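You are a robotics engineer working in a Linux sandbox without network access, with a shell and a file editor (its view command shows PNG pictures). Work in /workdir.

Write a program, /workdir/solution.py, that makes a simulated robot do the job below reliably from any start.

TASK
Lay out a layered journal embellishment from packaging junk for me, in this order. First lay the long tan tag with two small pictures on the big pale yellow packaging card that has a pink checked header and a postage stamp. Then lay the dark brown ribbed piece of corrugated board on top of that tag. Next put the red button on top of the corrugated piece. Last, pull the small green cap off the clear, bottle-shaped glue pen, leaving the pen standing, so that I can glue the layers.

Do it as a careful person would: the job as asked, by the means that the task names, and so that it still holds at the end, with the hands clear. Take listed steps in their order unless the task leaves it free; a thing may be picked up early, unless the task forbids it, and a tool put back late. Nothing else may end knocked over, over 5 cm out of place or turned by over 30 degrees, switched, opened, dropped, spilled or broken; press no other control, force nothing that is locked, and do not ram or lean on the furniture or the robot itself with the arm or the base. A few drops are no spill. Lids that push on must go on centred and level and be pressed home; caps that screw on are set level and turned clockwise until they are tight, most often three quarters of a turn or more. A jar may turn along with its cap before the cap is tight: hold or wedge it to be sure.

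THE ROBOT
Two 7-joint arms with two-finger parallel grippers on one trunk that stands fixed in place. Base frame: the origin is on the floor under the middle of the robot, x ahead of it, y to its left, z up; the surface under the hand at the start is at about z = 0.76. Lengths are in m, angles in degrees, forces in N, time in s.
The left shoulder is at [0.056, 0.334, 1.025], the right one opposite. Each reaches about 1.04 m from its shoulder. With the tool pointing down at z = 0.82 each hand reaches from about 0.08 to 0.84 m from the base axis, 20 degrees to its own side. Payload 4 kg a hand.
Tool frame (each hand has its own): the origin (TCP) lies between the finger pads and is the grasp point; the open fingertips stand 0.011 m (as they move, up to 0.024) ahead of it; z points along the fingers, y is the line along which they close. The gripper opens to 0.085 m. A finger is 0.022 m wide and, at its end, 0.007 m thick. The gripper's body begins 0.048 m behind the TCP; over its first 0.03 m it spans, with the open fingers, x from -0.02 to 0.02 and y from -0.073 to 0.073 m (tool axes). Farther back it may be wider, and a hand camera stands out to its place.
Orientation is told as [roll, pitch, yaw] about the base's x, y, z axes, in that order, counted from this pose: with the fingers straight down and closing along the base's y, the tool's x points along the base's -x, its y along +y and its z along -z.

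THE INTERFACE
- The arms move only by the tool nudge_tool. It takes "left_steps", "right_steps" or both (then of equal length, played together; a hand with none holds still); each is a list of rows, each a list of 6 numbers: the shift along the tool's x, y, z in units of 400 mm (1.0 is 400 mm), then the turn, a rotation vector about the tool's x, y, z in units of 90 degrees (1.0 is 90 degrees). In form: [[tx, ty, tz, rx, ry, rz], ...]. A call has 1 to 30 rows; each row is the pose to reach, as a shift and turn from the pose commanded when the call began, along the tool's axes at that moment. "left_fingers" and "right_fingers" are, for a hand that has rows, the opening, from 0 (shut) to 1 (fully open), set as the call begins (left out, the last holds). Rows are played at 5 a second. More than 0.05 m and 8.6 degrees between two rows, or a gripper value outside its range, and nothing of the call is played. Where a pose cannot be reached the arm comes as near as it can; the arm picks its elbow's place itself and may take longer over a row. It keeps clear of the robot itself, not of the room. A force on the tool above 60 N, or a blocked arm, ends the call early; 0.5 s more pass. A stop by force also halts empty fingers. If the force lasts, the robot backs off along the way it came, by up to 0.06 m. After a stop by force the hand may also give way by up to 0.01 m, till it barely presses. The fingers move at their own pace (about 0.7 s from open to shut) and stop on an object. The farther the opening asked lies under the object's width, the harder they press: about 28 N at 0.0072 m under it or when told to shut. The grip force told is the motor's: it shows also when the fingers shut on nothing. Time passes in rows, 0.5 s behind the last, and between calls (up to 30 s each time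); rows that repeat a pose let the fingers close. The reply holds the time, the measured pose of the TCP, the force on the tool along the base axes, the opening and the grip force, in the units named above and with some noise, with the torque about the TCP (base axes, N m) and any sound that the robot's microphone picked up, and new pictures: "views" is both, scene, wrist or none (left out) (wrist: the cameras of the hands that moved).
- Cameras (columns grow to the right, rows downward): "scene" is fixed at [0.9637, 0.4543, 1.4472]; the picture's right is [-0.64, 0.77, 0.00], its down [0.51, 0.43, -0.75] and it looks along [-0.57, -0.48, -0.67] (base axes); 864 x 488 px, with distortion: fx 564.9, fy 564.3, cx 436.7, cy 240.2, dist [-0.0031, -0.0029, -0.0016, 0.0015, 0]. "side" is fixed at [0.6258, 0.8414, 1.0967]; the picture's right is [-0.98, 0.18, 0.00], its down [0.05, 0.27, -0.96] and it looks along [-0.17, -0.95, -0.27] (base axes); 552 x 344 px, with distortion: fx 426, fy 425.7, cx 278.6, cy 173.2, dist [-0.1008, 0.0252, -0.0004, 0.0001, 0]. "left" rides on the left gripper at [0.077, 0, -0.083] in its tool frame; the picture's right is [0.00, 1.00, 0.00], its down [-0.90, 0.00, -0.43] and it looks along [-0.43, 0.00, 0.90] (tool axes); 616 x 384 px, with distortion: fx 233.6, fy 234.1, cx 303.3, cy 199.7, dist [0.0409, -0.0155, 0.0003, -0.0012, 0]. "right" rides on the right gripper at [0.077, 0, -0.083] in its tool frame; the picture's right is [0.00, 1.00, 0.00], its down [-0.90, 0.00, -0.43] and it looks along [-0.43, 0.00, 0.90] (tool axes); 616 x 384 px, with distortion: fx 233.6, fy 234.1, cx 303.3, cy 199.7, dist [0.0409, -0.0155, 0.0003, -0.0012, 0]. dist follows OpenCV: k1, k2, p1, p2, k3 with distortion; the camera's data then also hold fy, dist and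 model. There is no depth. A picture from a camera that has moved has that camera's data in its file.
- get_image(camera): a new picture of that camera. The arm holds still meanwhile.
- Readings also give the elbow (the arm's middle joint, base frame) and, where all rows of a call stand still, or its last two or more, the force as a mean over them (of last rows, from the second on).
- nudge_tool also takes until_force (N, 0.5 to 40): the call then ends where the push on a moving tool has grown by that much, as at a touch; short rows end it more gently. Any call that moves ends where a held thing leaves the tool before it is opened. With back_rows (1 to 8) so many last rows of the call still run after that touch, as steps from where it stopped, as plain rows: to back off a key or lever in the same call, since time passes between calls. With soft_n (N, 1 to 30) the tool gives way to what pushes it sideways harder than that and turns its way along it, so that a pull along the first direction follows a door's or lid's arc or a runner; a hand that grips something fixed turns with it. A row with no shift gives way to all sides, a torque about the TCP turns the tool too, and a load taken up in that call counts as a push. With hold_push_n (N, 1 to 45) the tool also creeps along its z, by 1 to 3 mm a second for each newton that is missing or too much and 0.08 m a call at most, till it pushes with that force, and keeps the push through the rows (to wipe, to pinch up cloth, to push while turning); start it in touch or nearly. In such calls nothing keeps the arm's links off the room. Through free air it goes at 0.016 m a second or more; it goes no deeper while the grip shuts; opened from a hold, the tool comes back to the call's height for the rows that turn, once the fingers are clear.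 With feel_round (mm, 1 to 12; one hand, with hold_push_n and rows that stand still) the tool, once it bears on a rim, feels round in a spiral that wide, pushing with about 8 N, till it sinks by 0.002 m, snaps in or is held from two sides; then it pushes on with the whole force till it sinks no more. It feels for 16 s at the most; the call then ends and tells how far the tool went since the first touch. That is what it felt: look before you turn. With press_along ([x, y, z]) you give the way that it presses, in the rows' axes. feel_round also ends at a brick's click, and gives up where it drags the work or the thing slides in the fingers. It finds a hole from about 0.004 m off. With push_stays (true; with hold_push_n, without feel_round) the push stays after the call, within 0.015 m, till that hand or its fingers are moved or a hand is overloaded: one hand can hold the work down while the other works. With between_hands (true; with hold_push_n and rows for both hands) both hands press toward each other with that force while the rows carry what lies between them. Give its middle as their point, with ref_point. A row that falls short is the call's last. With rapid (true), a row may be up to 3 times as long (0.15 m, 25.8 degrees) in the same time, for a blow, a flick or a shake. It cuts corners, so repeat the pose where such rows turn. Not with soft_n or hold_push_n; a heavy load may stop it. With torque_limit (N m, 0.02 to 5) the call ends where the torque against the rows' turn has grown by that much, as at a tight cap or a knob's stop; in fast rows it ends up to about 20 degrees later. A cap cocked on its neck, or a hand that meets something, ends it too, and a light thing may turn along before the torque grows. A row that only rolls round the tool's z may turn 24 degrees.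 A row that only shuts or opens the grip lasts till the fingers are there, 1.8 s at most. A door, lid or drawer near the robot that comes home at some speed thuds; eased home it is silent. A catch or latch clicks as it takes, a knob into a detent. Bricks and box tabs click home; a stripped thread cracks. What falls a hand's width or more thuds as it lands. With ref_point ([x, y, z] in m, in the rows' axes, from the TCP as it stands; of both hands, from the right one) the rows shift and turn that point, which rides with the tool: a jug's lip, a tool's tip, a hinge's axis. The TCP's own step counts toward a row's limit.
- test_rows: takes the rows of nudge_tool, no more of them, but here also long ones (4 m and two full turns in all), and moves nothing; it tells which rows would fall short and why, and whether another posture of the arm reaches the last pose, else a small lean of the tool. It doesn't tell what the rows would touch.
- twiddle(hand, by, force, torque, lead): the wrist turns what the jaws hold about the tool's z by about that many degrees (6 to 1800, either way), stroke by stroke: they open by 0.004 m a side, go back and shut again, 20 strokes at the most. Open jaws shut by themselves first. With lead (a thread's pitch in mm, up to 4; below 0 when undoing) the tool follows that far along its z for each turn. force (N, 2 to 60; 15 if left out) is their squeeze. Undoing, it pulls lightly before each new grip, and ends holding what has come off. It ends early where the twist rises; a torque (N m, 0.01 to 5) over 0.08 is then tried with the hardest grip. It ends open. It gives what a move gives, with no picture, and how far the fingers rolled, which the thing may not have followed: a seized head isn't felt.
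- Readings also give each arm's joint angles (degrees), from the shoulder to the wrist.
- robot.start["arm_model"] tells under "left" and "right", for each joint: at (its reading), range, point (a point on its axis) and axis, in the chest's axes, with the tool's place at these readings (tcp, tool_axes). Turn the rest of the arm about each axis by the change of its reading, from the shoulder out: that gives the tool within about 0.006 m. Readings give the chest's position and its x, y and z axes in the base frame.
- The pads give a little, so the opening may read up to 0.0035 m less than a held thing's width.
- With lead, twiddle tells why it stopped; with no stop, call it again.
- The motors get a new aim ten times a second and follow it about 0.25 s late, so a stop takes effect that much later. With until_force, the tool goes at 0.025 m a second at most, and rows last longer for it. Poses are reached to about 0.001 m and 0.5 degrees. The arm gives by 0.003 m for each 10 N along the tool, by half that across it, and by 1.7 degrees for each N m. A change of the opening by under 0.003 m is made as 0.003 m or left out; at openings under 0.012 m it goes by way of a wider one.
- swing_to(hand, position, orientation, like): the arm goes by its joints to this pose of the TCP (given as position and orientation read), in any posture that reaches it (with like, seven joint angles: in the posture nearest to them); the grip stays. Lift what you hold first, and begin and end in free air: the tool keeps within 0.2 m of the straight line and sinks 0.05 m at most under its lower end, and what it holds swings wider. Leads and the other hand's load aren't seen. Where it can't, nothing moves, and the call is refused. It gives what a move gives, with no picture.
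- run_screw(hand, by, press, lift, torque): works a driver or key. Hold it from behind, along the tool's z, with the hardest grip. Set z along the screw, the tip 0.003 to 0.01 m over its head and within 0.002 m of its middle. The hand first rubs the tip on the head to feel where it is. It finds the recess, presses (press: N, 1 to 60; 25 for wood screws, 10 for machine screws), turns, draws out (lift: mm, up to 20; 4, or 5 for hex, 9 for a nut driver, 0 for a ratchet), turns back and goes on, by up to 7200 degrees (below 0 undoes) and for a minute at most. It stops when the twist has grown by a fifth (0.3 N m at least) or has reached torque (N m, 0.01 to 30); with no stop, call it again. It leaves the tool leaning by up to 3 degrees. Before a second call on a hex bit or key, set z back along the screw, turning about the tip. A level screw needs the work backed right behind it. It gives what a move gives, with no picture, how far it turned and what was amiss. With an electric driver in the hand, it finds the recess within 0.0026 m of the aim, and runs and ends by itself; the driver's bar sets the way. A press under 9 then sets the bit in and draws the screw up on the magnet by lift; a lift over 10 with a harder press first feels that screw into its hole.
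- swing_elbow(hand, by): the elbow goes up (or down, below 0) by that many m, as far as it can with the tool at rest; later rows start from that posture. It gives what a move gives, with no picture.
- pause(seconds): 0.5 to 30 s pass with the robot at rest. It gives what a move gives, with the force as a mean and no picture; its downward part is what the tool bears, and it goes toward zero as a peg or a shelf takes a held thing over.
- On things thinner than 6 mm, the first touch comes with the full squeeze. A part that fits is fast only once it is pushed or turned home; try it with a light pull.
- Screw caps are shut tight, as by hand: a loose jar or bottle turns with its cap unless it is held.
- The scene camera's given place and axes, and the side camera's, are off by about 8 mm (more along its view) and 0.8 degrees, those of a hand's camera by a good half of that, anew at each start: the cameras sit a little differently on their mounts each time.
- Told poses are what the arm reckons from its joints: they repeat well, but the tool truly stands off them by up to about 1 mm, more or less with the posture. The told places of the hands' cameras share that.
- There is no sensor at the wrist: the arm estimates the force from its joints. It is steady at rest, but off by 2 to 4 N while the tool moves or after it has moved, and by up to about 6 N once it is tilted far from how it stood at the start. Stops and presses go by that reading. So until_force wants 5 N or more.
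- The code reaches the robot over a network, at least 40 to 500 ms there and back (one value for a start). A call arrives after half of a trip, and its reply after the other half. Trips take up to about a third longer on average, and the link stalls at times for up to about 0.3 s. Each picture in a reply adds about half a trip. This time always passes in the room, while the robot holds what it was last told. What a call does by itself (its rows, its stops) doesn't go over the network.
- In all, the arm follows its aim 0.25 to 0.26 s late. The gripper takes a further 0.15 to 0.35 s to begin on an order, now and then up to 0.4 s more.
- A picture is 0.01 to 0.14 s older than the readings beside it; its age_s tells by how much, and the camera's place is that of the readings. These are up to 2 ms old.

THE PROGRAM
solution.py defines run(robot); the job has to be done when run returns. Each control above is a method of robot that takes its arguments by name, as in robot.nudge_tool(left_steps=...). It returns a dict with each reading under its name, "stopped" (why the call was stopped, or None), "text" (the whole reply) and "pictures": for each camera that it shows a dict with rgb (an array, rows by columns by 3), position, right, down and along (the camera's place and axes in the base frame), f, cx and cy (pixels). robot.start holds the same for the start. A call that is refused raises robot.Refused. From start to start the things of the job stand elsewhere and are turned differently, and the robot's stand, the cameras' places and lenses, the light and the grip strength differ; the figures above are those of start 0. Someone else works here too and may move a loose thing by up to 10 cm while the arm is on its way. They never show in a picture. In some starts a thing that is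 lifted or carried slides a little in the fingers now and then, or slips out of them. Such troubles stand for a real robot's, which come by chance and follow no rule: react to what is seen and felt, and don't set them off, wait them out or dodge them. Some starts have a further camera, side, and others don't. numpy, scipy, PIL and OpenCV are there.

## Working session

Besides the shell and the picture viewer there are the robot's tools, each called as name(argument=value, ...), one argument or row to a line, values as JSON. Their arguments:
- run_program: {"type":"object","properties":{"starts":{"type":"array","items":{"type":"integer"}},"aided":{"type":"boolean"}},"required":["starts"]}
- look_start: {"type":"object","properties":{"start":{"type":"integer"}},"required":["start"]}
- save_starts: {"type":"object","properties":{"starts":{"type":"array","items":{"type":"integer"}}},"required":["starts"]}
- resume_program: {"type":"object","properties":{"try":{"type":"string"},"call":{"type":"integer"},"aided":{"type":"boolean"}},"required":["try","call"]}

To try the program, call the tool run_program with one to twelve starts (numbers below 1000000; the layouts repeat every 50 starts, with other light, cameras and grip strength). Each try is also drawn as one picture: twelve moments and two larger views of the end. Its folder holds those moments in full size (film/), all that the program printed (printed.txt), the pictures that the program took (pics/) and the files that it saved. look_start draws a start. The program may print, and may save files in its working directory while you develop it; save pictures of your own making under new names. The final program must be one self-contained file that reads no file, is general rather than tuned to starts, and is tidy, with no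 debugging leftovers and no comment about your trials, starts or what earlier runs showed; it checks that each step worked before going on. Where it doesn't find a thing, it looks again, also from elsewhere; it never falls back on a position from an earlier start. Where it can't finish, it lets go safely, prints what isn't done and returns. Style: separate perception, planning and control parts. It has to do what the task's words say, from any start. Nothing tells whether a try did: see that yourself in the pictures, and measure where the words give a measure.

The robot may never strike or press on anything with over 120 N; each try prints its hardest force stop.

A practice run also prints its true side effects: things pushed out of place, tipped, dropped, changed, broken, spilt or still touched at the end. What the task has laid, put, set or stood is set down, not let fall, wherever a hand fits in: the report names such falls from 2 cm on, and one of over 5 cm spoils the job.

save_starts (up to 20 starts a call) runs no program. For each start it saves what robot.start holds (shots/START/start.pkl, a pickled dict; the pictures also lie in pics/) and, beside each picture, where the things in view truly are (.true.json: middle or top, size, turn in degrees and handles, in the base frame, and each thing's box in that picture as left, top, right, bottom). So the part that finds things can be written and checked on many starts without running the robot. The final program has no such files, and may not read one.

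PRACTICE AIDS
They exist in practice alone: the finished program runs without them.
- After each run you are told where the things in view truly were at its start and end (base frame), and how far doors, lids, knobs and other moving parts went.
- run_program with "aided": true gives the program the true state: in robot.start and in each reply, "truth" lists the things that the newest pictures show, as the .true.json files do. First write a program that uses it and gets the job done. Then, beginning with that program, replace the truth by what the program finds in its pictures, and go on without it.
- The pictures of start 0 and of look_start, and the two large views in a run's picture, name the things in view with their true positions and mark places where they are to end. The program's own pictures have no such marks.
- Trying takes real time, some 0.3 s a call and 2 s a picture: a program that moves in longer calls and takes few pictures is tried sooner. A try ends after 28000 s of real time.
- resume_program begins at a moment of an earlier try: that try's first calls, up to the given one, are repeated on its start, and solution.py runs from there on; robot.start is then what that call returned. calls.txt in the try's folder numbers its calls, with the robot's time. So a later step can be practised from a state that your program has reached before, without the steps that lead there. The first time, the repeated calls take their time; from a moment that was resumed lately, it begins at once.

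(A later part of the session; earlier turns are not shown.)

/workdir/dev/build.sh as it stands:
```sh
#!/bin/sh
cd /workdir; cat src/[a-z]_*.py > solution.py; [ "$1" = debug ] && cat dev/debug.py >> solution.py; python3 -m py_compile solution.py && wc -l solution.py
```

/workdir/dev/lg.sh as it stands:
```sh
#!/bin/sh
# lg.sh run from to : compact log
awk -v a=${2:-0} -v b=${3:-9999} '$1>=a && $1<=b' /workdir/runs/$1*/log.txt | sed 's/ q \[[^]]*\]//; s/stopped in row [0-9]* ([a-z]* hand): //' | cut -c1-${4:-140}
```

```bash
cd /workdir && cat dev/e13.py && ls runs | tail -8 && dev/lg.sh 032_start12 0 9999 150 | grep -E ">>|~|find|set_fingers<pick|move<pick|touch_down<pick" | sed -n 30,130p
```

```text
def _drop(job,shape,support,dx,dy,turn):
    arm=job.left; job.locate(shape,'left'); base=job.locate(support,'left')
    yaw=wrap(base.angle,easiest_yaw('left',base.centre),180); job.pick(arm,shape)
    if level_distance(arm.pose.position,base.centre)>0.12: job.carry(arm,shape,tips_pose('left',base.centre+0.16*heading(yaw),yaw,arm.opening))
    job.carry(arm,shape,tips_pose('left',base.centre+dx*heading(yaw)+dy*heading(yaw+90),yaw+turn,arm.opening))
    arm.set_fingers(arm.opening+0.012); arm.rise(0.04)
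def _state():
    return ' '.join('%s%s'%(k[:3],_T[v]['centre']+[_T[v]['yaw']]) for k,v in _NAMES.items() if k in('card','tag','corrugated piece','red button') and v in _T)
TRIES=7
def run(robot):
    _note(robot.start); _n[0]=0
    job=Job(robot); job.attempt(job.survey); job.attempt(job.lay_tag)
    far=job.edge>0.38
    try:
      for shape,support,specs in ((PIECE,TAG,[(0.06,0,0)]),(BUTTON,PIECE,[(0.047,0,0),(0.1,0,0),(0.08,0,0),(0.06,0,0),(0.035,0,0),(0.022,0.004,0),(0,0.014,0)][:3 if far else 9])):
        for spec in specs:
            job.pinches.clear(); job.attempt(_drop,job,shape,support,*spec); job.pinches[shape.name]=1; job.locate(shape,'left'); _p('>> DROPPED',shape.name,spec,_state())
            job.attempt(job.stack,shape,support); _p('>>   AFTER',job.pinches[shape.name],_state())
    except Trouble as e: print('FAILED',e)
030_start12
030_start15
031_start11
031_start12
031_start15
032_start11
032_start12
032_start13
 84    find tag 0.03 [0.717, 0.094, 0.762] 187 err [-4.7, 4.8] -0.5
 85    find card 0.05 [0.723, 0.095, 0.76] 5 err [5.2, -1.0] 0.2
 87    find corrugated piece 0.03 [0.488, 0.056, 0.76] 27 err [-2.0, -0.4] 0.4
 89    find tag 0.03 [0.717, 0.094, 0.762] 187 err [-4.5, 4.4] -0.6
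 91    find corrugated piece 0.05 [0.489, 0.056, 0.76] 27 err [-0.8, -0.1] 0.4
 93 t212 touch_down<pick<_drop l [0.489, 0.0561, 0.7888] [0, 0, -152] Fz -0.6 w 0.0523 0.1 
 94 t214 touch_down<pick<_drop l [0.4894, 0.0558, 0.7808] [0, 0, -153] Fz 0.4 w 0.0523 0.1 the force on the tool changed by as much as was asked; the 
 95 t215 move<pick<_drop l [0.4885, 0.0567, 0.782] [0, 0, -153] Fz -0.8 w 0.0523 0.0 
 96 t217 set_fingers<pick<_drop l [0.4889, 0.0563, 0.7828] [0, 0, -153] Fz 0.9 w 0.0379 18.1 
 97       ~ piece of inked [0.488, 0.062, 0.779] -50.0 1 [0.776, 0.782]
 98       ~ piece of inked [0.558, 0.082, 0.779] -70.0 1 [0.776, 0.782]
 99       ~ piece of inked [0.658, 0.093, 0.779] -70.0 0 [0.777, 0.782]
100       ~ piece of inked [0.657, 0.093, 0.765] -70.0 1 [0.762, 0.768]
103    find corrugated piece 0.03 [0.656, 0.086, 0.76] 8 err [-1.6, -0.3] -0.0
103 >> DROPPED corrugated piece (0.06, 0, 0) tag[0.71, 0.096, 0.762, -173.0] car[0.727, 0.095, 0.762, -85.0] cor[0.657, 0.093, 0.765, -70.0] red[0.528
105    find corrugated piece 0.03 [0.657, 0.086, 0.763] 9 err [-1.1, -0.1] 0.6
107    find tag 0.03 [0.717, 0.094, 0.762] 187 err [-4.4, 4.4] -0.6
109    find corrugated piece 0.05 [0.657, 0.086, 0.763] 9 err [-0.2, -0.0] 0.7
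111 t236 touch_down<pick<stack l [0.6622, 0.087, 0.7922] [0, 0, -172] Fz 0.0 w 0.0521 0.0 
112 t238 touch_down<pick<stack l [0.6621, 0.087, 0.7829] [0, 0, -171] Fz 1.5 w 0.0521 0.3 the force on the tool changed by as much as was asked; the c
113 t239 move<pick<stack l [0.6631, 0.0875, 0.7843] [0, 0, -171] Fz 0.0 w 0.0521 0.0 
114 t241 set_fingers<pick<stack l [0.6631, 0.0856, 0.7876] [0, 0, -171] Fz 4.9 w 0.0365 17.7 
114       ~ finished kraft [0.71, 0.098, 0.765] -173.0 2 [0.761, 0.768]
114       ~ glue pen [0.782, -0.021, 0.82] -116.0 6 [0.761, 0.879]
114       ~ plain white ca [0.752, 0.108, 0.763] -97.0 2 [0.76, 0.767]
114       ~ windmill posta [0.803, 0.128, 0.768] -86.0 2 [0.767, 0.769]
114       ~ aged tan card [0.788, -0.014, 0.764] -135.0 6 [0.76, 0.768]
114       ~ plum-headed st [0.824, 0.128, 0.764] -132.0 2 [0.76, 0.768]
114       ~ cap of the glu [0.778, -0.025, 0.873] -116.0 6 [0.863, 0.883]
115       ~ piece of inked [0.657, 0.093, 0.78] -68.0 2 [0.776, 0.784]
115       ~ glue pen [0.786, -0.017, 0.818] -116.0 1 [0.761, 0.875]
115       ~ aged tan card [0.788, -0.014, 0.761] -134.0 1 [0.76, 0.762]
115       ~ cap of the glu [0.786, -0.018, 0.871] -116.0 1 [0.862, 0.88]
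116       ~ piece of inked [0.658, 0.09, 0.784] -68.0 2 [0.78, 0.788]
117       ~ piece of inked [0.717, 0.1, 0.779] -70.0 2 [0.776, 0.783]
118       ~ piece of inked [0.717, 0.1, 0.772] -70.0 2 [0.769, 0.775]
119       ~ cream hang car [0.727, 0.096, 0.762] -84.0 1 [0.76, 0.765]
119       ~ piece of inked [0.717, 0.1, 0.765] -70.0 2 [0.762, 0.768]
119       ~ windmill posta [0.803, 0.128, 0.764] -86.0 1 [0.763, 0.764]
124    find corrugated piece 0.03 [0.716, 0.094, 0.763] 8 err [-1.0, 0.4] -0.2
126    find tag 0.03 [0.716, 0.097, 0.762] 187 err [-3.9, 4.5] -0.7
126 >>   AFTER 2 tag[0.71, 0.099, 0.765, -173.0] car[0.727, 0.096, 0.764, -84.0] cor[0.716, 0.1, 0.766, -70.0] red[0.528, 0.183, 0.761, -91.0]
128    find red button 0.03 [0.529, 0.182, 0.76] 0 err [1.0, -1.0] 0.0
130    find corrugated piece 0.03 [0.716, 0.093, 0.763] 8 err [-0.9, -0.2] -0.3
132    find red button 0.05 [0.529, 0.181, 0.76] 0 err [0.6, -1.9] 0.0
134 t267 touch_down<pick<_drop l [0.5283, 0.181, 0.7908] [0, 0, 122] Fz -0.9 w 0.0341 0.1 
135 t269 touch_down<pick<_drop l [0.5282, 0.1812, 0.7831] [0, 0, 122] Fz 0.5 w 0.0341 0.1 the force on the tool changed by as much as was asked; the c
136 t270 move<pick<_drop l [0.5282, 0.1812, 0.7832] [0, 0, 122] Fz 0.1 w 0.0341 0.2 
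137 t271 set_fingers<pick<_drop l [0.5293, 0.1808, 0.7843] [0, 0, 122] Fz 2.7 w 0.0161 22.8 
138       ~ red button [0.528, 0.182, 0.779] -91.0 1 [0.778, 0.781]
139       ~ red button [0.554, 0.072, 0.778] -26.0 1 [0.777, 0.78]
140       ~ red button [0.667, 0.087, 0.779] -25.0 1 [0.777, 0.781]
141       ~ red button [0.667, 0.087, 0.766] -28.0 3 [0.764, 0.768]
144    find red button 0.03 [0.667, 0.086, 0.76] -0 err [-0.1, -1.0] 0.0
144 >> DROPPED red button (0.047, 0, 0) tag[0.71, 0.099, 0.765, -173.0] car[0.727, 0.096, 0.764, -84.0] cor[0.716, 0.1, 0.766, -70.0] red[0.667, 0.087
146    find red button 0.03 [0.667, 0.086, 0.763] -1 err [0.3, -1.4] 0.0
148    find corrugated piece 0.03 [0.715, 0.093, 0.763] 8 err [-1.2, 0.1] -0.4
150    find red button 0.05 [0.667, 0.086, 0.763] 0 err [0.3, -1.3] 0.0
152 t291 touch_down<pick<stack l [0.6629, 0.0859, 0.7942] [0, 0, 178] Fz 1.0 w 0.0341 0.0 
153 t294 touch_down<pick<stack l [0.6636, 0.0859, 0.7875] [0, 0, 178] Fz 1.5 w 0.0341 0.2 the force on the tool changed by as much as was asked; the c
154 t294 move<pick<stack l [0.662, 0.0861, 0.7878] [0, 0, 178] Fz 0.0 w 0.0341 0.5 
155 t300 set_fingers<pick<stack l [0.6628, 0.0858, 0.7894] [0, 0, 178] Fz 1.6 w 0.0084 0.1 
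155       ~ finished kraft [0.708, 0.103, 0.763] -170.0 1 [0.761, 0.765]
155       ~ piece of inked [0.715, 0.103, 0.764] -69.0 2 [0.761, 0.768]
155 >> Trouble: the fingers did not get hold of the red button.
156       ~ cap of the glu [0.786, -0.019, 0.871] -116.0 1 [0.862, 0.88]
160    find red button 0.03 [0.666, 0.084, 0.763] 1 err [0.3, -1.2] 0.0
162    find corrugated piece 0.03 [0.715, 0.096, 0.763] 9 err [-1.2, -0.1] 0.2
164    find red button 0.05 [0.667, 0.084, 0.763] -0 err [0.7, -1.5] 0.0
166 t323 touch_down<pick<stack l [0.662, 0.0836, 0.7944] [0, 0, 178] Fz -0.1 w 0.0341 0.0 
167 t325 touch_down<pick<stack l [0.6617, 0.0841, 0.7873] [0, 0, 178] Fz 0.7 w 0.0341 0.1 the force on the tool changed by as much as was asked; the c
167       ~ cap of the glu [0.781, -0.017, 0.871] -116.0 3 [0.862, 0.881]
168 t326 move<pick<stack l [0.6628, 0.0837, 0.7875] [0, 0, 178] Fz -0.1 w 0.0341 0.3 
168       ~ cap of the glu [0.785, -0.019, 0.871] -116.0 1 [0.862, 0.88]
169 t327 set_fingers<pick<stack l [0.6634, 0.0836, 0.7893] [0, 0, 178] Fz 2.2 w 0.0079 0.0 
169       ~ cap of the glu [0.782, -0.021, 0.872] -116.0 3 [0.862, 0.881]
169 >> Trouble: the fingers did not get hold of the red button.
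170       ~ cap of the glu [0.785, -0.019, 0.871] -116.0 1 [0.862, 0.88]
174    find red button 0.03 [0.667, 0.082, 0.763] -1 err [1.3, -1.0] 0.0
176    find corrugated piece 0.03 [0.714, 0.097, 0.763] 10 err [-1.6, -0.5] -0.4
178    find red button 0.05 [0.667, 0.082, 0.763] 0 err [1.3, -1.2] 0.0
180 t350 touch_down<pick<stack l [0.6633, 0.0814, 0.7939] [0, 0, -172] Fz -1.3 w 0.0341 0.0 
181 t352 touch_down<pick<stack l [0.6631, 0.0815, 0.787] [0, 0, -173] Fz 0.8 w 0.0341 0.2 the force on the tool changed by as much as was asked; the c
181       ~ glue pen [0.784, -0.02, 0.82] -116.0 3 [0.762, 0.877]
181       ~ cap of the glu [0.783, -0.022, 0.873] -116.0 3 [0.863, 0.882]
182 t353 move<pick<stack l [0.6623, 0.0809, 0.7875] [0, 0, -172] Fz -0.4 w 0.0341 0.0 
183 t355 set_fingers<pick<stack l [0.6629, 0.0809, 0.7892] [0, 0, -172] Fz 2.4 w 0.0084 0.0 
183 >> Trouble: the fingers did not get hold of the red button.
188    find red button 0.03 [0.667, 0.081, 0.763] -1 err [0.8, -1.3] 0.0
190    find corrugated piece 0.03 [0.714, 0.095, 0.763] 10 err [-1.7, -0.1] 0.3
192    find red button 0.05 [0.667, 0.081, 0.763] -0 err [0.8, -1.2] 0.0
194 t378 touch_down<pick<stack l [0.6624, 0.0807, 0.7933] [0, 0, 178] Fz -0.4 w 0.0343 0.0 
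195 t380 touch_down<pick<stack l [0.6618, 0.0813, 0.787] [0, 0, 178] Fz 0.8 w 0.0343 0.3 the force on the tool changed by as much as was asked; the c
195       ~ cap of the glu [0.782, -0.021, 0.872] -116.0 3 [0.862, 0.882]
196 t381 move<pick<stack l [0.6618, 0.0812, 0.7873] [0, 0, 177] Fz -1.5 w 0.0343 0.2 
196       ~ cap of the glu [0.784, -0.019, 0.871] -116.0 1 [0.862, 0.881]
197 t382 set_fingers<pick<stack l [0.6627, 0.0809, 0.7892] [0, 0, 178] Fz 2.4 w 0.0089 0.1 
197 >> Trouble: the fingers did not get hold of the red button.
202    find red button 0.03 [0.668, 0.079, 0.763] -0 err [0.5, -1.9] 0.0
204    find corrugated piece 0.03 [0.714, 0.093, 0.763] 11 err [-1.8, -0.7] -0.4
206    find red button 0.05 [0.668, 0.079, 0.763] 0 err [0.8, -1.7] 0.0
```

```bash
cd /workdir && dev/build.sh debug
```

```text
1563 solution.py
```

run_program(
  starts=[21,22,23,24,25,26,27,28,29,15],
  aided=true,
)

```text
start 21: the program ran to its end; ended at 330 s after 169 calls; force stops 0; side effects: none; picture: runs/033_start21/film.png
truly, at the start (base frame, m): finished kraft tag middle [0.468, 0.011, 0.761], turned 7.0 degrees; cream hang card with a checked header middle [0.727, 0.145, 0.762], turned -85.0 degrees; piece of inked corrugated board middle [0.456, 0.313, 0.761], turned -151.0 degrees; red button middle [0.383, 0.127, 0.761], turned 29.0 degrees; glue pen middle [0.786, 0.032, 0.818], turned -116.0 degrees; blue button middle [0.515, 0.27, 0.761], turned -90.0 degrees; barcode flap of the game carton middle [0.689, 0.352, 0.772], turned to -0.0 degrees (shut -5.0, open 150.0); blue side tab of the game carton middle [0.717, 0.269, 0.772], turned to -0.0 degrees (shut -5.0, open 150.0); long white offcut middle [0.724, 0.436, 0.76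], turned -89.0 degrees; plain white card middle [0.753, 0.157, 0.76], turned -97.0 degrees; cap of the glue pen middle [0.785, 0.031, 0.871], turned -116.0 degrees; windmill postage stamp middle [0.803, 0.177, 0.763], turned -86.0 degrees; staple magazine middle [0.727, -0.05, 0.774], turned to -0.0 degrees (shut 0.0, open 4.0); rose-gold stapler middle [0.729, -0.061, 0.774], turned 13.0 degrees; stapler arm middle [0.73, -0.028, 0.774], turned to -0.0 degrees (shut 0.0, open 7.0); flattened game carton middle [0.825, 0.338, 0.77], turned -90.0 degrees
truly, at the end (base frame, m): finished kraft tag middle [0.717, 0.143, 0.763], turned 8.0 degrees; cream hang card with a checked header middle [0.728, 0.146, 0.762], turned -85.0 degrees; piece of inked corrugated board middle [0.714, 0.152, 0.764], turned -70.0 degrees; red button middle [0.712, 0.148, 0.767], turned 73.0 degrees; glue pen middle [0.785, 0.031, 0.818], turned -115.0 degrees; short white slip of paper middle [0.6, -0.45, 0.76], its own corners [[0.591, -0.439, 0.76], [0.607, -0.461, 0.76], [0.612, -0.458, 0.76], [0.612, -0.458, 0.76]], 100% lying open; blue button middle [0.515, 0.27, 0.761], turned -90.0 degrees; barcode flap of the game carton middle [0.689, 0.352, 0.771], turned to -0.6 degrees (shut -5.0, open 150.0); long white offcut middle [0.724, 0.436, 0.76], turned -89.0 degrees; blank manila tag middle [0.71, 0.55, 0.76], turned -84.0 degrees; blue side tab of the game carton middle [0.717, 0.269, 0.771], turned to -0.3 degrees (shut -5.0, open 150.0)
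truly, parts that move: barcode flap of the game carton turns from -5 (shut) to 150 (open) degrees: -0 at the start, -0.6 to -0 on the way, -0.6 at the end; blue side tab of the game carton turns from -5 (shut) to 150 (open) degrees: -0 at the start, -0.3 to -0 on the way, -0.3 at the end; staple magazine turns from 0 (shut) to 4 (open) degrees: -0 at the start, -0 to -0 on the way, -0 at the end; stapler arm turns from 0 (shut) to 7 (open) degrees: -0 at the start, -0 to -0 on the way, -0 at the end; punch lever turns from 0 (shut) to 22 (open) degrees: -0 at the start, -0 to -0 on the way, -0 at the end
Done: looking over the table.
Done: laying the tag on the card.
Done: laying the corrugated piece on the tag.
Done: putting the red button on the piece.
Done: pulling the cap off the glue pen.
Done: setting the cap down.
Done: checking the layers and clearing the hands.

start 22: the program ran to its end; ended at 632 s after 296 calls; force stops 0; side effects: none; picture: runs/033_start22/film.png
truly, at the start (base frame, m): finished kraft tag middle [0.508, -0.226, 0.761], turned 180.0 degrees; cream hang card with a checked header middle [0.777, 0.145, 0.762], turned -85.0 degrees; piece of inked corrugated board middle [0.52, 0.032, 0.761], turned 142.0 degrees; red button middle [0.581, 0.126, 0.761], turned 23.0 degrees; glue pen middle [0.836, 0.032, 0.818], turned -116.0 degrees; blue button middle [0.565, 0.27, 0.761], turned -90.0 degrees; strip of white gauze middle [0.695, -0.28, 0.761], its own corners [[0.673, -0.21, 0.761], [0.681, -0.355, 0.76], [0.717, -0.353, 0.76], [0.707, -0.207, 0.762]], 96% lying open; short white slip of paper middle [0.65, -0.45, 0.76], its own corners [[0.641, -0.439, 0.76], [0.657, -0.461, 0.76], [0.662, -0.458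, 0.76], [0.662, -0.458, 0.76]], 100% lying open; strip of peeled liner middle [0.8, -0.18, 0.76], turned -90.0 degrees; rose-gold stapler middle [0.779, -0.061, 0.774], turned 13.0 degrees
truly, at the end (base frame, m): finished kraft tag middle [0.78, 0.162, 0.764], turned -171.0 degrees; cream hang card with a checked header middle [0.802, 0.173, 0.764], turned -91.0 degrees; piece of inked corrugated board middle [0.786, 0.157, 0.766], turned 109.0 degrees; red button middle [0.787, 0.128, 0.766], turned 57.0 degrees; glue pen middle [0.834, 0.029, 0.817], turned -103.0 degrees; blue button middle [0.565, 0.27, 0.761], turned -90.0 degrees; short white slip of paper middle [0.65, -0.45, 0.76], its own corners [[0.641, -0.439, 0.76], [0.657, -0.461, 0.76], [0.662, -0.458, 0.76], [0.662, -0.458, 0.76]], 100% lying open; barcode flap of the game carton middle [0.739, 0.351, 0.771], turned to -1.2 degrees (shut -5.0, open 150.0); long white offcut middle [0.774, 0.436, 0.76], turned -89.0 degrees; blank manila tag middle [0.76, 0.55, 0.76], turned -84.0 degrees
truly, parts that move: barcode flap of the game carton turns from -5 (shut) to 150 (open) degrees: -0 at the start, -1.2 to -0 on the way, -1.2 at the end; punch lever turns from 0 (shut) to 22 (open) degrees: -0 at the start, -0 to -0 on the way, -0 at the end; staple magazine turns from 0 (shut) to 4 (open) degrees: -0 at the start, -0 to -0 on the way, -0 at the end; stapler arm turns from 0 (shut) to 7 (open) degrees: -0 at the start, -0 to -0 on the way, -0 at the end; blue side tab of the game carton turns from -5 (shut) to 150 (open) degrees: -0 at the start, -0.5 to -0 on the way, -0.5 at the end
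Done: looking over the table.
Done: laying the tag on the card.
Done: laying the corrugated piece on the tag.
Done: putting the red button on the piece.
Done: pulling the cap off the glue pen.
Done: setting the cap down.
Trouble: the fingers did not get hold of the red button.
Trouble: the fingers did not get hold of the red button.
Trouble: something is under the fingers.
Trouble: something is under the fingers.
Trouble: something is under the fingers.
Trouble: the fingers did not get hold of the red button.
Trouble: the fingers did not get hold of the red button.
Stopped: the fingers did not get hold of the red button. Not done: checking the layers and clearing the hands.

start 23: the program ran to its end; ended at 407 s after 212 calls; force stops 0; side effects: none; picture: runs/033_start23/film.png
truly, at the start (base frame, m): finished kraft tag middle [0.571, -0.045, 0.761], turned -101.0 degrees; cream hang card with a checked header middle [0.727, 0.145, 0.762], turned -85.0 degrees; piece of inked corrugated board middle [0.587, 0.279, 0.761], turned 109.0 degrees; red button middle [0.49, 0.034, 0.761], turned -177.0 degrees; glue pen middle [0.786, 0.032, 0.818], turned -116.0 degrees; strip of white gauze middle [0.645, -0.28, 0.761], its own corners [[0.623, -0.21, 0.761], [0.631, -0.355, 0.76], [0.667, -0.352, 0.76], [0.657, -0.206, 0.762]], 96% lying open; blue button middle [0.515, 0.27, 0.761], turned -90.0 degrees; rose-gold stapler middle [0.729, -0.061, 0.774], turned 13.0 degrees; staple magazine middle [0.727, -0.05, 0.774], turned to -0.0 degrees (shut 0.0, open 4.0); strip of peeled liner middle [0.75, -0.18, 0.76], turned -90.0 degrees; stapler arm middle [0.73, -0.028, 0.774], turned to -0.0 degrees (shut 0.0, open 7.0); cap of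 the glue pen middle [0.785, 0.031, 0.871], turned -116.0 degrees; brown kraft card middle [0.76, -0.039, 0.76], turned -56.0 degrees; short white slip of paper middle [0.6, -0.45, 0.76], its own corners [[0.591, -0.439, 0.76], [0.608, -0.461, 0.76], [0.612, -0.458, 0.76], [0.612, -0.458, 0.76]], 100% lying open; barcode flap of the game carton middle [0.689, 0.352, 0.772], turned to -0.0 degrees (shut -5.0, open 150.0); pale yellow card middle [0.822, -0.128, 0.76], turned -96.0 degrees
truly, at the end (base frame, m): finished kraft tag middle [0.718, 0.144, 0.763], turned 8.0 degrees; cream hang card with a checked header middle [0.729, 0.146, 0.762], turned -85.0 degrees; piece of inked corrugated board middle [0.711, 0.139, 0.764], turned 111.0 degrees; red button middle [0.712, 0.146, 0.767], turned 159.0 degrees; glue pen middle [0.786, 0.031, 0.818], turned -115.0 degrees; short white slip of paper middle [0.6, -0.45, 0.76], its own corners [[0.591, -0.439, 0.76], [0.608, -0.461, 0.76], [0.612, -0.458, 0.76], [0.612, -0.458, 0.76]], 100% lying open; blue button middle [0.515, 0.27, 0.761], turned -90.0 degrees; strip of white gauze middle [0.645, -0.28, 0.761], its own corners [[0.623, -0.21, 0.761], [0.631, -0.355, 0.76], [0.667, -0.352, 0.76], [0.657, -0.206, 0.762]], 96% lying open; barcode flap of the game carton middle [0.689, 0.352, 0.771], turned to -0.6 degrees (shut -5.0, open 150.0); long white offcut middle [0.724, 0.436, 0.76], turned -89.0 degrees; blank manila tag middle [0.71, 0.55, 0.76], turned -84.0 degrees; blue side tab of the game carton middle [0.717, 0.269, 0.771], turned to -0.3 degrees (shut -5.0, open 150.0)
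truly, parts that move: staple magazine turns from 0 (shut) to 4 (open) degrees: -0 at the start, -0 to -0 on the way, -0 at the end; stapler arm turns from 0 (shut) to 7 (open) degrees: -0 at the start, -0 to -0 on the way, -0 at the end; barcode flap of the game carton turns from -5 (shut) to 150 (open) degrees: -0 at the start, -0.6 to -0 on the way, -0.6 at the end; blue side tab of the game carton turns from -5 (shut) to 150 (open) degrees: -0 at the start, -0.3 to -0 on the way, -0.3 at the end; punch lever turns from 0 (shut) to 22 (open) degrees: -0 at the start, -0 to -0 on the way, -0 at the end
Done: looking over the table.
Done: laying the tag on the card.
Done: laying the corrugated piece on the tag.
Trouble: the left hand fell short: stopped in row 6 (left hand): the held thing left the tool; the commanded pose is now the measured one.
Done: putting the red button on the piece.
Done: pulling the cap off the glue pen.
Done: setting the cap down.
Done: checking the layers and clearing the hands.

start 24: the program ran to its end; ended at 414 s after 189 calls; force stops 0; side effects: none; picture: runs/033_start24/film.png
truly, at the start (base frame, m): finished kraft tag middle [0.408, -0.07, 0.761], turned -3.0 degrees; cream hang card with a checked header middle [0.727, 0.095, 0.762], turned -85.0 degrees; piece of inked corrugated board middle [0.439, 0.301, 0.761], turned -135.0 degrees; red button middle [0.574, 0.129, 0.761], turned 149.0 degrees; glue pen middle [0.786, -0.018, 0.818], turned -116.0 degrees; blue button middle [0.515, 0.22, 0.761], turned -90.0 degrees; barcode flap of the game carton middle [0.689, 0.302, 0.772], turned to -0.0 degrees (shut -5.0, open 150.0); long white offcut middle [0.724, 0.386, 0.76], turned -89.0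 degrees; blue side tab of the game carton middle [0.717, 0.219, 0.772], turned to -0.0 degrees (shut -5.0, open 150.0); blank manila tag middle [0.71, 0.5, 0.76], turned -84.0 degrees; staple magazine middle [0.727, -0.1, 0.774], turned to -0.0 degrees (shut 0.0, open 4.0); cap of the glue pen middle [0.785, -0.019, 0.871], turned -116.0 degrees; rose-gold stapler middle [0.729, -0.111, 0.774], turned 13.0 degrees; stapler arm middle [0.73, -0.078, 0.774], turned to -0.0 degrees (shut 0.0, open 7.0); flattened game carton middle [0.825, 0.288, 0.77], turned -90.0 degrees; strip of white gauze middle [0.645, -0.33, 0.761], its own corners [[0.623, -0.26, 0.761], [0.631, -0.405, 0.76], [0.667, -0.403, 0.76], [0.657, -0.256, 0.762]], 96% lying open
truly, at the end (base frame, m): finished kraft tag middle [0.715, 0.094, 0.763], turned 7.0 degrees; cream hang card with a checked header middle [0.727, 0.095, 0.762], turned -85.0 degrees; piece of inked corrugated board middle [0.713, 0.101, 0.764], turned -70.0 degrees; red button middle [0.711, 0.096, 0.767], turned 149.0 degrees; glue pen middle [0.786, -0.02, 0.818], turned -115.0 degrees; short white slip of paper middle [0.6, -0.5, 0.76], its own corners [[0.591, -0.489, 0.76], [0.607, -0.511, 0.76], [0.612, -0.508, 0.76], [0.612, -0.508, 0.76]], 100% lying open; blue button middle [0.515, 0.22, 0.761], turned -90.0 degrees; strip of white gauze middle [0.645, -0.33, 0.761], its own corners [[0.623, -0.26, 0.761], [0.631, -0.405, 0.76], [0.667, -0.403, 0.76], [0.657, -0.256, 0.762]], 96% lying open; barcode flap of the game carton middle [0.689, 0.302, 0.771], turned to -0.7 degrees (shut -5.0, open 150.0); blank manila tag middle [0.71, 0.5, 0.76], turned -84.0 degrees; long white offcut middle [0.724, 0.386, 0.76],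 turned -89.0 degrees; punch lever middle [0.805, -0.42, 0.81], turned to -0.0 degrees (shut 0.0, open 22.0); blue side tab of the game carton middle [0.717, 0.219, 0.771], turned to -0.3 degrees (shut -5.0, open 150.0)
truly, parts that move: barcode flap of the game carton turns from -5 (shut) to 150 (open) degrees: -0 at the start, -0.7 to -0 on the way, -0.7 at the end; blue side tab of the game carton turns from -5 (shut) to 150 (open) degrees: -0 at the start, -0.3 to -0 on the way, -0.3 at the end; staple magazine turns from 0 (shut) to 4 (open) degrees: -0 at the start, -0 to -0 on the way, -0 at the end; stapler arm turns from 0 (shut) to 7 (open) degrees: -0 at the start, -0 to -0 on the way, -0 at the end; punch lever turns from 0 (shut) to 22 (open) degrees: -0 at the start, -0 to -0 on the way, -0 at the end
Done: looking over the table.
Done: laying the tag on the card.
Trouble: the corrugated piece is no longer where it was.
Done: laying the corrugated piece on the tag.
Trouble: the left hand fell short: stopped in row 4 (left hand): the held thing left the tool; the commanded pose is now the measured one.
Done: putting the red button on the piece.
Done: pulling the cap off the glue pen.
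Done: setting the cap down.
Done: checking the layers and clearing the hands.

start 25: the program ran to its end; ended at 400 s after 186 calls; force stops 0; side effects: none; picture: runs/033_start25/film.png
truly, at the start (base frame, m): finished kraft tag middle [0.36, -0.364, 0.761], turned 166.0 degrees; cream hang card with a checked header middle [0.677, 0.095, 0.762], turned -85.0 degrees; piece of inked corrugated board middle [0.529, 0.265, 0.761], turned 64.0 degrees; red button middle [0.52, -0.23, 0.761], turned -156.0 degrees; glue pen middle [0.736, -0.018, 0.818], turned -116.0 degrees; blue button middle [0.465, 0.22, 0.761], turned -90.0 degrees; strip of white gauze middle [0.595, -0.33, 0.761], its own corners [[0.573, -0.26, 0.761], [0.581, -0.405, 0.76], [0.617, -0.403, 0.76], [0.607, -0.256, 0.762]], 96% lying open; blue side tab of the game carton middle [0.667, 0.219, 0.772], turned to -0.0 degrees (shut -5.0, open 150.0); rose-gold stapler middle [0.679, -0.111, 0.774], turned 13.0 degrees; barcode flap of the game carton middle [0.639, 0.302, 0.772], turned to -0.0 degrees (shut -5.0, open 150.0); cap of the glue pen middle [0.735, -0.019, 0.871], turned -116.0 degrees; staple magazine middle [0.677, -0.1, 0.774], turned to -0.0 degrees (shut 0.0, open 4.0); stapler arm middle [0.68, -0.078, 0.774], turned to -0.0 degrees (shut 0.0, open 7.0); plain white card middle [0.703, 0.107, 0.76], turned -97.0 degrees; strip of peeled liner middle [0.7, -0.23, 0.76], turned -90.0 degrees; brown kraft card middle [0.71, -0.089, 0.76], turned -56.0 degrees
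truly, at the end (base frame, m): finished kraft tag middle [0.66, 0.096, 0.762], turned -173.0 degrees; cream hang card with a checked header middle [0.678, 0.095, 0.762], turned -84.0 degrees; piece of inked corrugated board middle [0.663, 0.091, 0.764], turned 107.0 degrees; red button middle [0.665, 0.095, 0.767], turned -169.0 degrees; glue pen middle [0.736, -0.019, 0.818], turned -115.0 degrees; short white slip of paper middle [0.55, -0.5, 0.76], its own corners [[0.541, -0.489, 0.76], [0.557, -0.511, 0.76], [0.562, -0.508, 0.76], [0.562, -0.508, 0.76]], 100% lying open; strip of white gauze middle [0.595, -0.33, 0.761], its own corners [[0.573, -0.26, 0.761], [0.581, -0.405, 0.76], [0.617, -0.403, 0.76], [0.607, -0.256, 0.762]], 96% lying open; blue button middle [0.465, 0.22, 0.761], turned -90.0 degrees; blank manila tag middle [0.66, 0.5, 0.76], turned -84.0 degrees; barcode flap of the game carton middle [0.639, 0.302, 0.771], turned to -0.7 degrees (shut -5.0, open 150.0); long white offcut middle [0.674, 0.386, 0.76], turned -89.0 degrees; punch lever middle [0.755, -0.42, 0.81], turned to -0.0 degrees (shut 0.0, open 22.0); one-hole punch middle [0.74, -0.42, 0.78], turned -90.0 degrees; blue side tab of the game carton middle [0.667, 0.219, 0.771], turned to -0.3 degrees (shut -5.0, open 150.0); strip of peeled liner middle [0.7, -0.23, 0.76], turned -90.0 degrees
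truly, parts that move: blue side tab of the game carton turns from -5 (shut) to 150 (open) degrees: -0 at the start, -0.3 to -0 on the way, -0.3 at the end; barcode flap of the game carton turns from -5 (shut) to 150 (open) degrees: -0 at the start, -0.7 to -0 on the way, -0.7 at the end; staple magazine turns from 0 (shut) to 4 (open) degrees: -0 at the start, -0 to -0 on the way, -0 at the end; stapler arm turns from 0 (shut) to 7 (open) degrees: -0 at the start, -0 to -0 on the way, -0 at the end; punch lever turns from 0 (shut) to 22 (open) degrees: -0 at the start, -0 to -0 on the way, -0 at the end
Done: looking over the table.
Done: laying the tag on the card.
Done: laying the corrugated piece on the tag.
Done: putting the red button on the piece.
Done: pulling the cap off the glue pen.
Done: setting the cap down.
Done: checking the layers and clearing the hands.

start 26: the program ran to its end; ended at 418 s after 188 calls; force stops 0; side effects: none; picture: runs/033_start26/film.png
truly, at the start (base frame, m): finished kraft tag middle [0.464, -0.256, 0.761], turned -46.0 degrees; cream hang card with a checked header middle [0.777, 0.145, 0.762], turned -85.0 degrees; piece of inked corrugated board middle [0.451, 0.237, 0.761], turned 52.0 degrees; red button middle [0.464, 0.134, 0.761], turned 74.0 degrees; glue pen middle [0.836, 0.032, 0.818], turned -116.0 degrees; blue button middle [0.565, 0.27, 0.761], turned -90.0 degrees; barcode flap of the game carton middle [0.739, 0.352, 0.772], turned to -0.0 degrees (shut -5.0, open 150.0); blue side tab of the game carton middle [0.767, 0.269, 0.772], turned to -0.0 degrees (shut -5.0, open 150.0); plain white card middle [0.803, 0.157, 0.76], turned -97.0 degrees; strip of white gauze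 middle [0.695, -0.28, 0.761], its own corners [[0.673, -0.21, 0.761], [0.681, -0.355, 0.76], [0.717, -0.353, 0.76], [0.707, -0.207, 0.762]], 96% lying open; cap of the glue pen middle [0.835, 0.031, 0.871], turned -116.0 degrees; long white offcut middle [0.774, 0.436, 0.76], turned -89.0 degrees; rose-gold stapler middle [0.779, -0.061, 0.774], turned 13.0 degrees; staple magazine middle [0.777, -0.05, 0.774], turned to -0.0 degrees (shut 0.0, open 4.0); windmill postage stamp middle [0.853, 0.177, 0.763], turned -86.0 degrees
truly, at the end (base frame, m): finished kraft tag middle [0.778, 0.145, 0.763], turned 7.0 degrees; cream hang card with a checked header middle [0.777, 0.145, 0.762], turned -85.0 degrees; piece of inked corrugated board middle [0.77, 0.141, 0.764], turned 108.0 degrees; red button middle [0.771, 0.147, 0.767], turned 49.0 degrees; glue pen middle [0.836, 0.031, 0.818], turned -114.0 degrees; blue button middle [0.565, 0.27, 0.761], turned -90.0 degrees; short white slip of paper middle [0.65, -0.45, 0.76], its own corners [[0.641, -0.439, 0.76], [0.657, -0.461, 0.76], [0.662, -0.458, 0.76], [0.662, -0.458, 0.76]], 100% lying open; strip of white gauze middle [0.695, -0.28, 0.761], its own corners [[0.673, -0.21, 0.761], [0.681, -0.355, 0.76], [0.717, -0.353, 0.76], [0.707, -0.207, 0.762]], 96% lying open; barcode flap of the game carton middle [0.739, 0.352, 0.771], turned to -0.7 degrees (shut -5.0, open 150.0); long white offcut middle [0.774, 0.436, 0.76], turned -89.0 degrees; blank manila tag middle [0.76, 0.55, 0.76], turned -84.0 degrees
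truly, parts that move: barcode flap of the game carton turns from -5 (shut) to 150 (open) degrees: -0 at the start, -0.7 to -0 on the way, -0.7 at the end; blue side tab of the game carton turns from -5 (shut) to 150 (open) degrees: -0 at the start, -0.3 to -0 on the way, -0.3 at the end; staple magazine turns from 0 (shut) to 4 (open) degrees: -0 at the start, -0 to -0 on the way, -0 at the end; punch lever turns from 0 (shut) to 22 (open) degrees: -0 at the start, -0 to -0 on the way, -0 at the end; stapler arm turns from 0 (shut) to 7 (open) degrees: -0 at the start, -0 to -0 on the way, -0 at the end
Done: looking over the table.
Done: laying the tag on the card.
Trouble: the left hand fell short: stopped in row 8 (left hand): the held thing left the tool; the commanded pose is now the measured one.
Done: laying the corrugated piece on the tag.
Trouble: the left hand fell short: stopped in row 1 (left hand): the held thing left the tool; the commanded pose is now the measured one.
Done: putting the red button on the piece.
Done: pulling the cap off the glue pen.
Done: setting the cap down.
Done: checking the layers and clearing the hands.

start 27: the program ran to its end; ended at 468 s after 223 calls; force stops 0; side effects: none; picture: runs/033_start27/film.png
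truly, at the start (base frame, m): finished kraft tag middle [0.532, -0.399, 0.761], turned -165.0 degrees; cream hang card with a checked header middle [0.727, 0.095, 0.762], turned -85.0 degrees; piece of inked corrugated board middle [0.446, 0.021, 0.761], turned 93.0 degrees; red button middle [0.54, -0.093, 0.761], turned -28.0 degrees; glue pen middle [0.786, -0.018, 0.818], turned -116.0 degrees; strip of white gauze middle [0.645, -0.33, 0.761], its own corners [[0.623, -0.26, 0.761], [0.631, -0.405, 0.76], [0.667, -0.403, 0.76], [0.657, -0.256, 0.762]], 96% lying open; short white slip of paper middle [0.6, -0.5, 0.76], its own corners [[0.591, -0.489, 0.76], [0.607, -0.511, 0.76], [0.612, -0.508, 0.76], [0.612, -0.508, 0.76]], 100% lying open; blue button middle [0.515, 0.22, 0.761], turned -90.0 degrees; punch lever middle [0.805, -0.42, 0.81], turned to -0.0 degrees (shut 0.0, open 22.0); one-hole punch middle [0.79, -0.42, 0.78], turned -90.0 degrees; strip of peeled liner middle [0.75, -0.23, 0.76], turned -90.0 degrees; rose-gold stapler middle [0.729, -0.111, 0.774], turned 13.0 degrees; art brush middle [0.83, -0.335, 0.765], turned 0.0 degrees; staple magazine middle [0.727, -0.1, 0.774], turned to -0.0 degrees (shut 0.0, open 4.0); blue side tab of the game carton middle [0.717, 0.219, 0.772], turned to -0.0 degrees (shut -5.0, open 150.0); stapler arm middle [0.73, -0.078, 0.774], turned to -0.0 degrees (shut 0.0, open 7.0)
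truly, at the end (base frame, m): finished kraft tag middle [0.717, 0.093, 0.763], turned 7.0 degrees; cream hang card with a checked header middle [0.728, 0.095, 0.762], turned -85.0 degrees; piece of inked corrugated board middle [0.709, 0.089, 0.763], turned 109.0 degrees; red button middle [0.71, 0.094, 0.767], turned -38.0 degrees; glue pen middle [0.786, -0.019, 0.818], turned -114.0 degrees; short white slip of paper middle [0.6, -0.5, 0.76], its own corners [[0.591, -0.489, 0.76], [0.607, -0.511, 0.76], [0.612, -0.508, 0.76], [0.612, -0.508, 0.76]], 100% lying open; blue button middle [0.515, 0.22, 0.761], turned -90.0 degrees; strip of white gauze middle [0.645, -0.33, 0.761], its own corners [[0.623, -0.26, 0.761], [0.631, -0.405, 0.76], [0.667, -0.403, 0.76], [0.657, -0.256, 0.762]], 96% lying open; barcode flap of the game carton middle [0.689, 0.302, 0.771], turned to -0.6 degrees (shut -5.0, open 150.0); blank manila tag middle [0.71, 0.5, 0.76], turned -84.0 degrees; long white offcut middle [0.724, 0.386, 0.76], turned -89.0 degrees; punch lever middle [0.805, -0.42, 0.81], turned to -0.0 degrees (shut 0.0, open 22.0); blue side tab of the game carton middle [0.717, 0.219, 0.771], turned to -0.3 degrees (shut -5.0, open 150.0)
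truly, parts that move: punch lever turns from 0 (shut) to 22 (open) degrees: -0 at the start, -0 to -0 on the way, -0 at the end; staple magazine turns from 0 (shut) to 4 (open) degrees: -0 at the start, -0 to -0 on the way, -0 at the end; blue side tab of the game carton turns from -5 (shut) to 150 (open) degrees: -0 at the start, -0.3 to -0 on the way, -0.3 at the end; stapler arm turns from 0 (shut) to 7 (open) degrees: -0 at the start, -0 to -0 on the way, -0 at the end; barcode flap of the game carton turns from -5 (shut) to 150 (open) degrees: -0 at the start, -0.6 to -0 on the way, -0.6 at the end
Done: looking over the table.
Trouble: no way was found to slide the tag.
Done: laying the tag on the card.
Done: laying the corrugated piece on the tag.
Trouble: the left hand fell short: stopped in row 4 (left hand): the held thing left the tool; the commanded pose is now the measured one.
Done: putting the red button on the piece.
Done: pulling the cap off the glue pen.
Done: setting the cap down.
Done: checking the layers and clearing the hands.

start 28: the program ran to its end; ended at 345 s after 174 calls; force stops 0; side effects: none; picture: runs/033_start28/film.png
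truly, at the start (base frame, m): finished kraft tag middle [0.565, -0.134, 0.761], turned -46.0 degrees; cream hang card with a checked header middle [0.727, 0.095, 0.762], turned -85.0 degrees; piece of inked corrugated board middle [0.399, 0.211, 0.761], turned -171.0 degrees; red button middle [0.45, 0.163, 0.761], turned 38.0 degrees; glue pen middle [0.786, -0.018, 0.818], turned -116.0 degrees; strip of white gauze middle [0.645, -0.33, 0.761], its own corners [[0.623, -0.26, 0.761], [0.631, -0.405, 0.76], [0.667, -0.403, 0.76], [0.657, -0.256, 0.762]], 96% lying open; blue button middle [0.515, 0.22, 0.761], turned -90.0 degrees; rose-gold stapler middle [0.729, -0.111, 0.774], turned 13.0 degrees; staple magazine middle [0.727, -0.1, 0.774], turned to -0.0 degrees (shut 0.0, open 4.0); stapler arm middle [0.73, -0.078, 0.774], turned to -0.0 degrees (shut 0.0, open 7.0); strip of peeled liner middle [0.75, -0.23, 0.76], turned -90.0 degrees; cap of the glue pen middle [0.785, -0.019, 0.871], turned -116.0 degrees; brown kraft card middle [0.76, -0.089, 0.76], turned -56.0 degrees; short white slip of paper middle [0.6, -0.5, 0.76], its own corners [[0.591, -0.489, 0.76], [0.607, -0.511, 0.76], [0.612, -0.508, 0.76], [0.612, -0.508, 0.76]], 100% lying open; pale yellow card middle [0.822, -0.178, 0.76], turned -96.0 degrees; barcode flap of the game carton middle [0.689, 0.302, 0.772], turned to -0.0 degrees (shut -5.0, open 150.0)
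truly, at the end (base frame, m): finished kraft tag middle [0.717, 0.093, 0.763], turned 7.0 degrees; cream hang card with a checked header middle [0.728, 0.095, 0.762], turned -85.0 degrees; piece of inked corrugated board middle [0.71, 0.099, 0.764], turned -69.0 degrees; red button middle [0.708, 0.093, 0.767], turned 71.0 degrees; glue pen middle [0.786, -0.019, 0.818], turned -115.0 degrees; short white slip of paper middle [0.6, -0.5, 0.76], its own corners [[0.591, -0.489, 0.76], [0.607, -0.511, 0.76], [0.612, -0.508, 0.76], [0.612, -0.508, 0.76]], 100% lying open; blue button middle [0.515, 0.22, 0.761], turned -90.0 degrees; strip of white gauze middle [0.645, -0.33, 0.761], its own corners [[0.623, -0.26, 0.761], [0.631, -0.405, 0.76], [0.667, -0.403, 0.76], [0.657, -0.256, 0.762]], 96% lying open; barcode flap of the game carton middle [0.689, 0.302, 0.771], turned to -0.6 degrees (shut -5.0, open 150.0); blank manila tag middle [0.71, 0.5, 0.76], turned -84.0 degrees; long white offcut middle [0.724, 0.386, 0.76], turned -89.0 degrees; punch lever middle [0.805, -0.42, 0.81], turned to -0.0 degrees (shut 0.0, open 22.0); blue side tab of the game carton middle [0.717, 0.219, 0.771], turned to -0.3 degrees (shut -5.0, open 150.0)
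truly, parts that move: staple magazine turns from 0 (shut) to 4 (open) degrees: -0 at the start, -0 to -0 on the way, -0 at the end; stapler arm turns from 0 (shut) to 7 (open) degrees: -0 at the start, -0 to -0 on the way, -0 at the end; barcode flap of the game carton turns from -5 (shut) to 150 (open) degrees: -0 at the start, -0.6 to -0 on the way, -0.6 at the end; punch lever turns from 0 (shut) to 22 (open) degrees: -0 at the start, -0 to -0 on the way, -0 at the end; blue side tab of the game carton turns from -5 (shut) to 150 (open) degrees: -0 at the start, -0.3 to -0 on the way, -0.3 at the end
Done: looking over the table.
Done: laying the tag on the card.
Done: laying the corrugated piece on the tag.
Done: putting the red button on the piece.
Done: pulling the cap off the glue pen.
Done: setting the cap down.
Done: checking the layers and clearing the hands.

start 29: the program ran to its end; ended at 458 s after 213 calls; force stops 0; side effects: none; picture: runs/033_start29/film.png
truly, at the start (base frame, m): finished kraft tag middle [0.514, -0.287, 0.761], turned -47.0 degrees; cream hang card with a checked header middle [0.727, 0.095, 0.762], turned -85.0 degrees; piece of inked corrugated board middle [0.467, -0.003, 0.761], turned 164.0 degrees; red button middle [0.387, -0.16, 0.761], turned 54.0 degrees; glue pen middle [0.786, -0.018, 0.818], turned -116.0 degrees; blue button middle [0.515, 0.22, 0.761], turned -90.0 degrees; strip of white gauze middle [0.645, -0.33, 0.761], its own corners [[0.623, -0.26, 0.761], [0.631, -0.405, 0.76], [0.667, -0.403, 0.76], [0.657, -0.256, 0.762]], 96% lying open; blue side tab of the game carton middle [0.717, 0.219, 0.772], turned to -0.0 degrees (shut -5.0, open 150.0); barcode flap of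 the game carton middle [0.689, 0.302, 0.772], turned to -0.0 degrees (shut -5.0, open 150.0); cap of the glue pen middle [0.785, -0.019, 0.871], turned -116.0 degrees; plain white card middle [0.753, 0.107, 0.76], turned -97.0 degrees; short white slip of paper middle [0.6, -0.5, 0.76], its own corners [[0.591, -0.489, 0.76], [0.607, -0.511, 0.76], [0.612, -0.508, 0.76], [0.612, -0.508, 0.76]], 100% lying open
truly, at the end (base frame, m): finished kraft tag middle [0.733, 0.096, 0.764], turned 6.0 degrees; cream hang card with a checked header middle [0.728, 0.095, 0.762], turned -85.0 degrees; piece of inked corrugated board middle [0.728, 0.104, 0.764], turned -72.0 degrees; red button middle [0.726, 0.098, 0.767], turned 115.0 degrees; glue pen middle [0.787, -0.018, 0.817], turned -115.0 degrees; short white slip of paper middle [0.6, -0.5, 0.76], its own corners [[0.591, -0.489, 0.76], [0.607, -0.511, 0.76], [0.612, -0.508, 0.76], [0.612, -0.508, 0.76]], 100% lying open; blue button middle [0.515, 0.22, 0.761], turned -90.0 degrees; strip of white gauze middle [0.645, -0.33, 0.761], its own corners [[0.623, -0.26, 0.761], [0.631, -0.405, 0.76], [0.667, -0.403, 0.76], [0.657, -0.256, 0.762]], 96% lying open; barcode flap of the game carton middle [0.689, 0.302, 0.771], turned to -0.5 degrees (shut -5.0, open 150.0); blank manila tag middle [0.71, 0.5, 0.76], turned -84.0 degrees; long white offcut middle [0.724, 0.386, 0.76], turned -89.0 degrees; punch lever middle [0.805, -0.42, 0.81], turned to -0.0 degrees (shut 0.0, open 22.0); blue side tab of the game carton middle [0.717, 0.219, 0.771], turned to -0.2 degrees (shut -5.0, open 150.0)
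truly, parts that move: blue side tab of the game carton turns from -5 (shut) to 150 (open) degrees: -0 at the start, -0.2 to -0 on the way, -0.2 at the end; barcode flap of the game carton turns from -5 (shut) to 150 (open) degrees: -0 at the start, -0.5 to -0 on the way, -0.5 at the end; punch lever turns from 0 (shut) to 22 (open) degrees: -0 at the start, -0 to -0 on the way, -0 at the end; staple magazine turns from 0 (shut) to 4 (open) degrees: -0 at the start, -0 to -0 on the way, -0 at the end; stapler arm turns from 0 (shut) to 7 (open) degrees: -0 at the start, -0 to -0 on the way, -0 at the end
Done: looking over the table.
Trouble: the tag is no longer where it was.
Done: laying the tag on the card.
Trouble: the left hand fell short: stopped in row 5 (left hand): the held thing left the tool; the commanded pose is now the measured one.
Done: laying the corrugated piece on the tag.
Done: putting the red button on the piece.
Done: pulling the cap off the glue pen.
Done: setting the cap down.
Done: checking the layers and clearing the hands.

start 15: the program ran to its end; ended at 511 s after 251 calls; force stops 0; side effects: none; picture: runs/033_start15/film.png
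truly, at the start (base frame, m): finished kraft tag middle [0.527, -0.122, 0.761], turned -127.0 degrees; cream hang card with a checked header middle [0.777, 0.095, 0.762], turned -85.0 degrees; piece of inked corrugated board middle [0.499, 0.102, 0.761], turned 125.0 degrees; red button middle [0.643, -0.022, 0.761], turned 133.0 degrees; glue pen middle [0.836, -0.018, 0.818], turned -116.0 degrees; blue button middle [0.565, 0.22, 0.761], turned -90.0 degrees; strip of white gauze middle [0.695, -0.33, 0.761], its own corners [[0.673, -0.26, 0.761], [0.681, -0.405, 0.76], [0.717, -0.403, 0.76], [0.707, -0.257, 0.762]], 96% lying open; barcode flap of the game carton middle [0.739, 0.302, 0.772], turned to -0.0 degrees (shut -5.0, open 150.0); blue side tab of the game carton middle [0.767, 0.219, 0.772], turned to -0.0 degrees (shut -5.0, open 150.0); rose-gold stapler middle [0.779, -0.111, 0.774], turned 13.0 degrees; staple magazine middle [0.777, -0.1, 0.774], turned to -0.0 degrees (shut 0.0, open 4.0); stapler arm middle [0.78, -0.078, 0.774], turned to -0.0 degrees (shut 0.0, open 7.0); strip of peeled liner middle [0.8, -0.23, 0.76], turned -90.0 degrees; plain white card middle [0.803, 0.107, 0.76], turned -97.0 degrees; cap of the glue pen middle [0.835, -0.019, 0.871], turned -116.0 degrees; long white offcut middle [0.774, 0.386, 0.76], turned -89.0 degrees
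truly, at the end (base frame, m): finished kraft tag middle [0.766, 0.092, 0.763], turned 7.0 degrees; cream hang card with a checked header middle [0.778, 0.095, 0.762], turned -85.0 degrees; piece of inked corrugated board middle [0.759, 0.086, 0.764], turned 109.0 degrees; red button middle [0.759, 0.09, 0.767], turned 172.0 degrees; glue pen middle [0.835, -0.017, 0.818], turned -108.0 degrees; short white slip of paper middle [0.65, -0.5, 0.76], its own corners [[0.641, -0.489, 0.76], [0.657, -0.511, 0.76], [0.662, -0.508, 0.76], [0.662, -0.508, 0.76]], 100% lying open; blue button middle [0.565, 0.22, 0.761], turned -90.0 degrees; strip of white gauze middle [0.695, -0.33, 0.761], its own corners [[0.673, -0.26, 0.761], [0.681, -0.405, 0.76], [0.717, -0.403, 0.76], [0.707, -0.257, 0.762]], 96% lying open; barcode flap of the game carton middle [0.739, 0.302, 0.771], turned to -0.4 degrees (shut -5.0, open 150.0); blank manila tag middle [0.76, 0.5, 0.76], turned -84.0 degrees; long white offcut middle [0.774, 0.386, 0.76], turned -89.0 degrees
truly, parts that move: barcode flap of the game carton turns from -5 (shut) to 150 (open) degrees: -0 at the start, -0.4 to -0 on the way, -0.4 at the end; blue side tab of the game carton turns from -5 (shut) to 150 (open) degrees: -0 at the start, -0.2 to -0 on the way, -0.2 at the end; staple magazine turns from 0 (shut) to 4 (open) degrees: -0 at the start, -0 to -0 on the way, -0 at the end; stapler arm turns from 0 (shut) to 7 (open) degrees: -0 at the start, -0 to -0 on the way, -0 at the end; punch lever turns from 0 (shut) to 22 (open) degrees: -0 at the start, -0 to -0 on the way, -0 at the end
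Done: looking over the table.
Done: laying the tag on the card.
Done: laying the corrugated piece on the tag.
Done: putting the red button on the piece.
Done: pulling the cap off the glue pen.
Trouble: the right hand fell short: stopped in row 10 (right hand): the held thing left the tool; the commanded pose is now the measured one.
Done: setting the cap down.
Done: checking the layers and clearing the hands.
```

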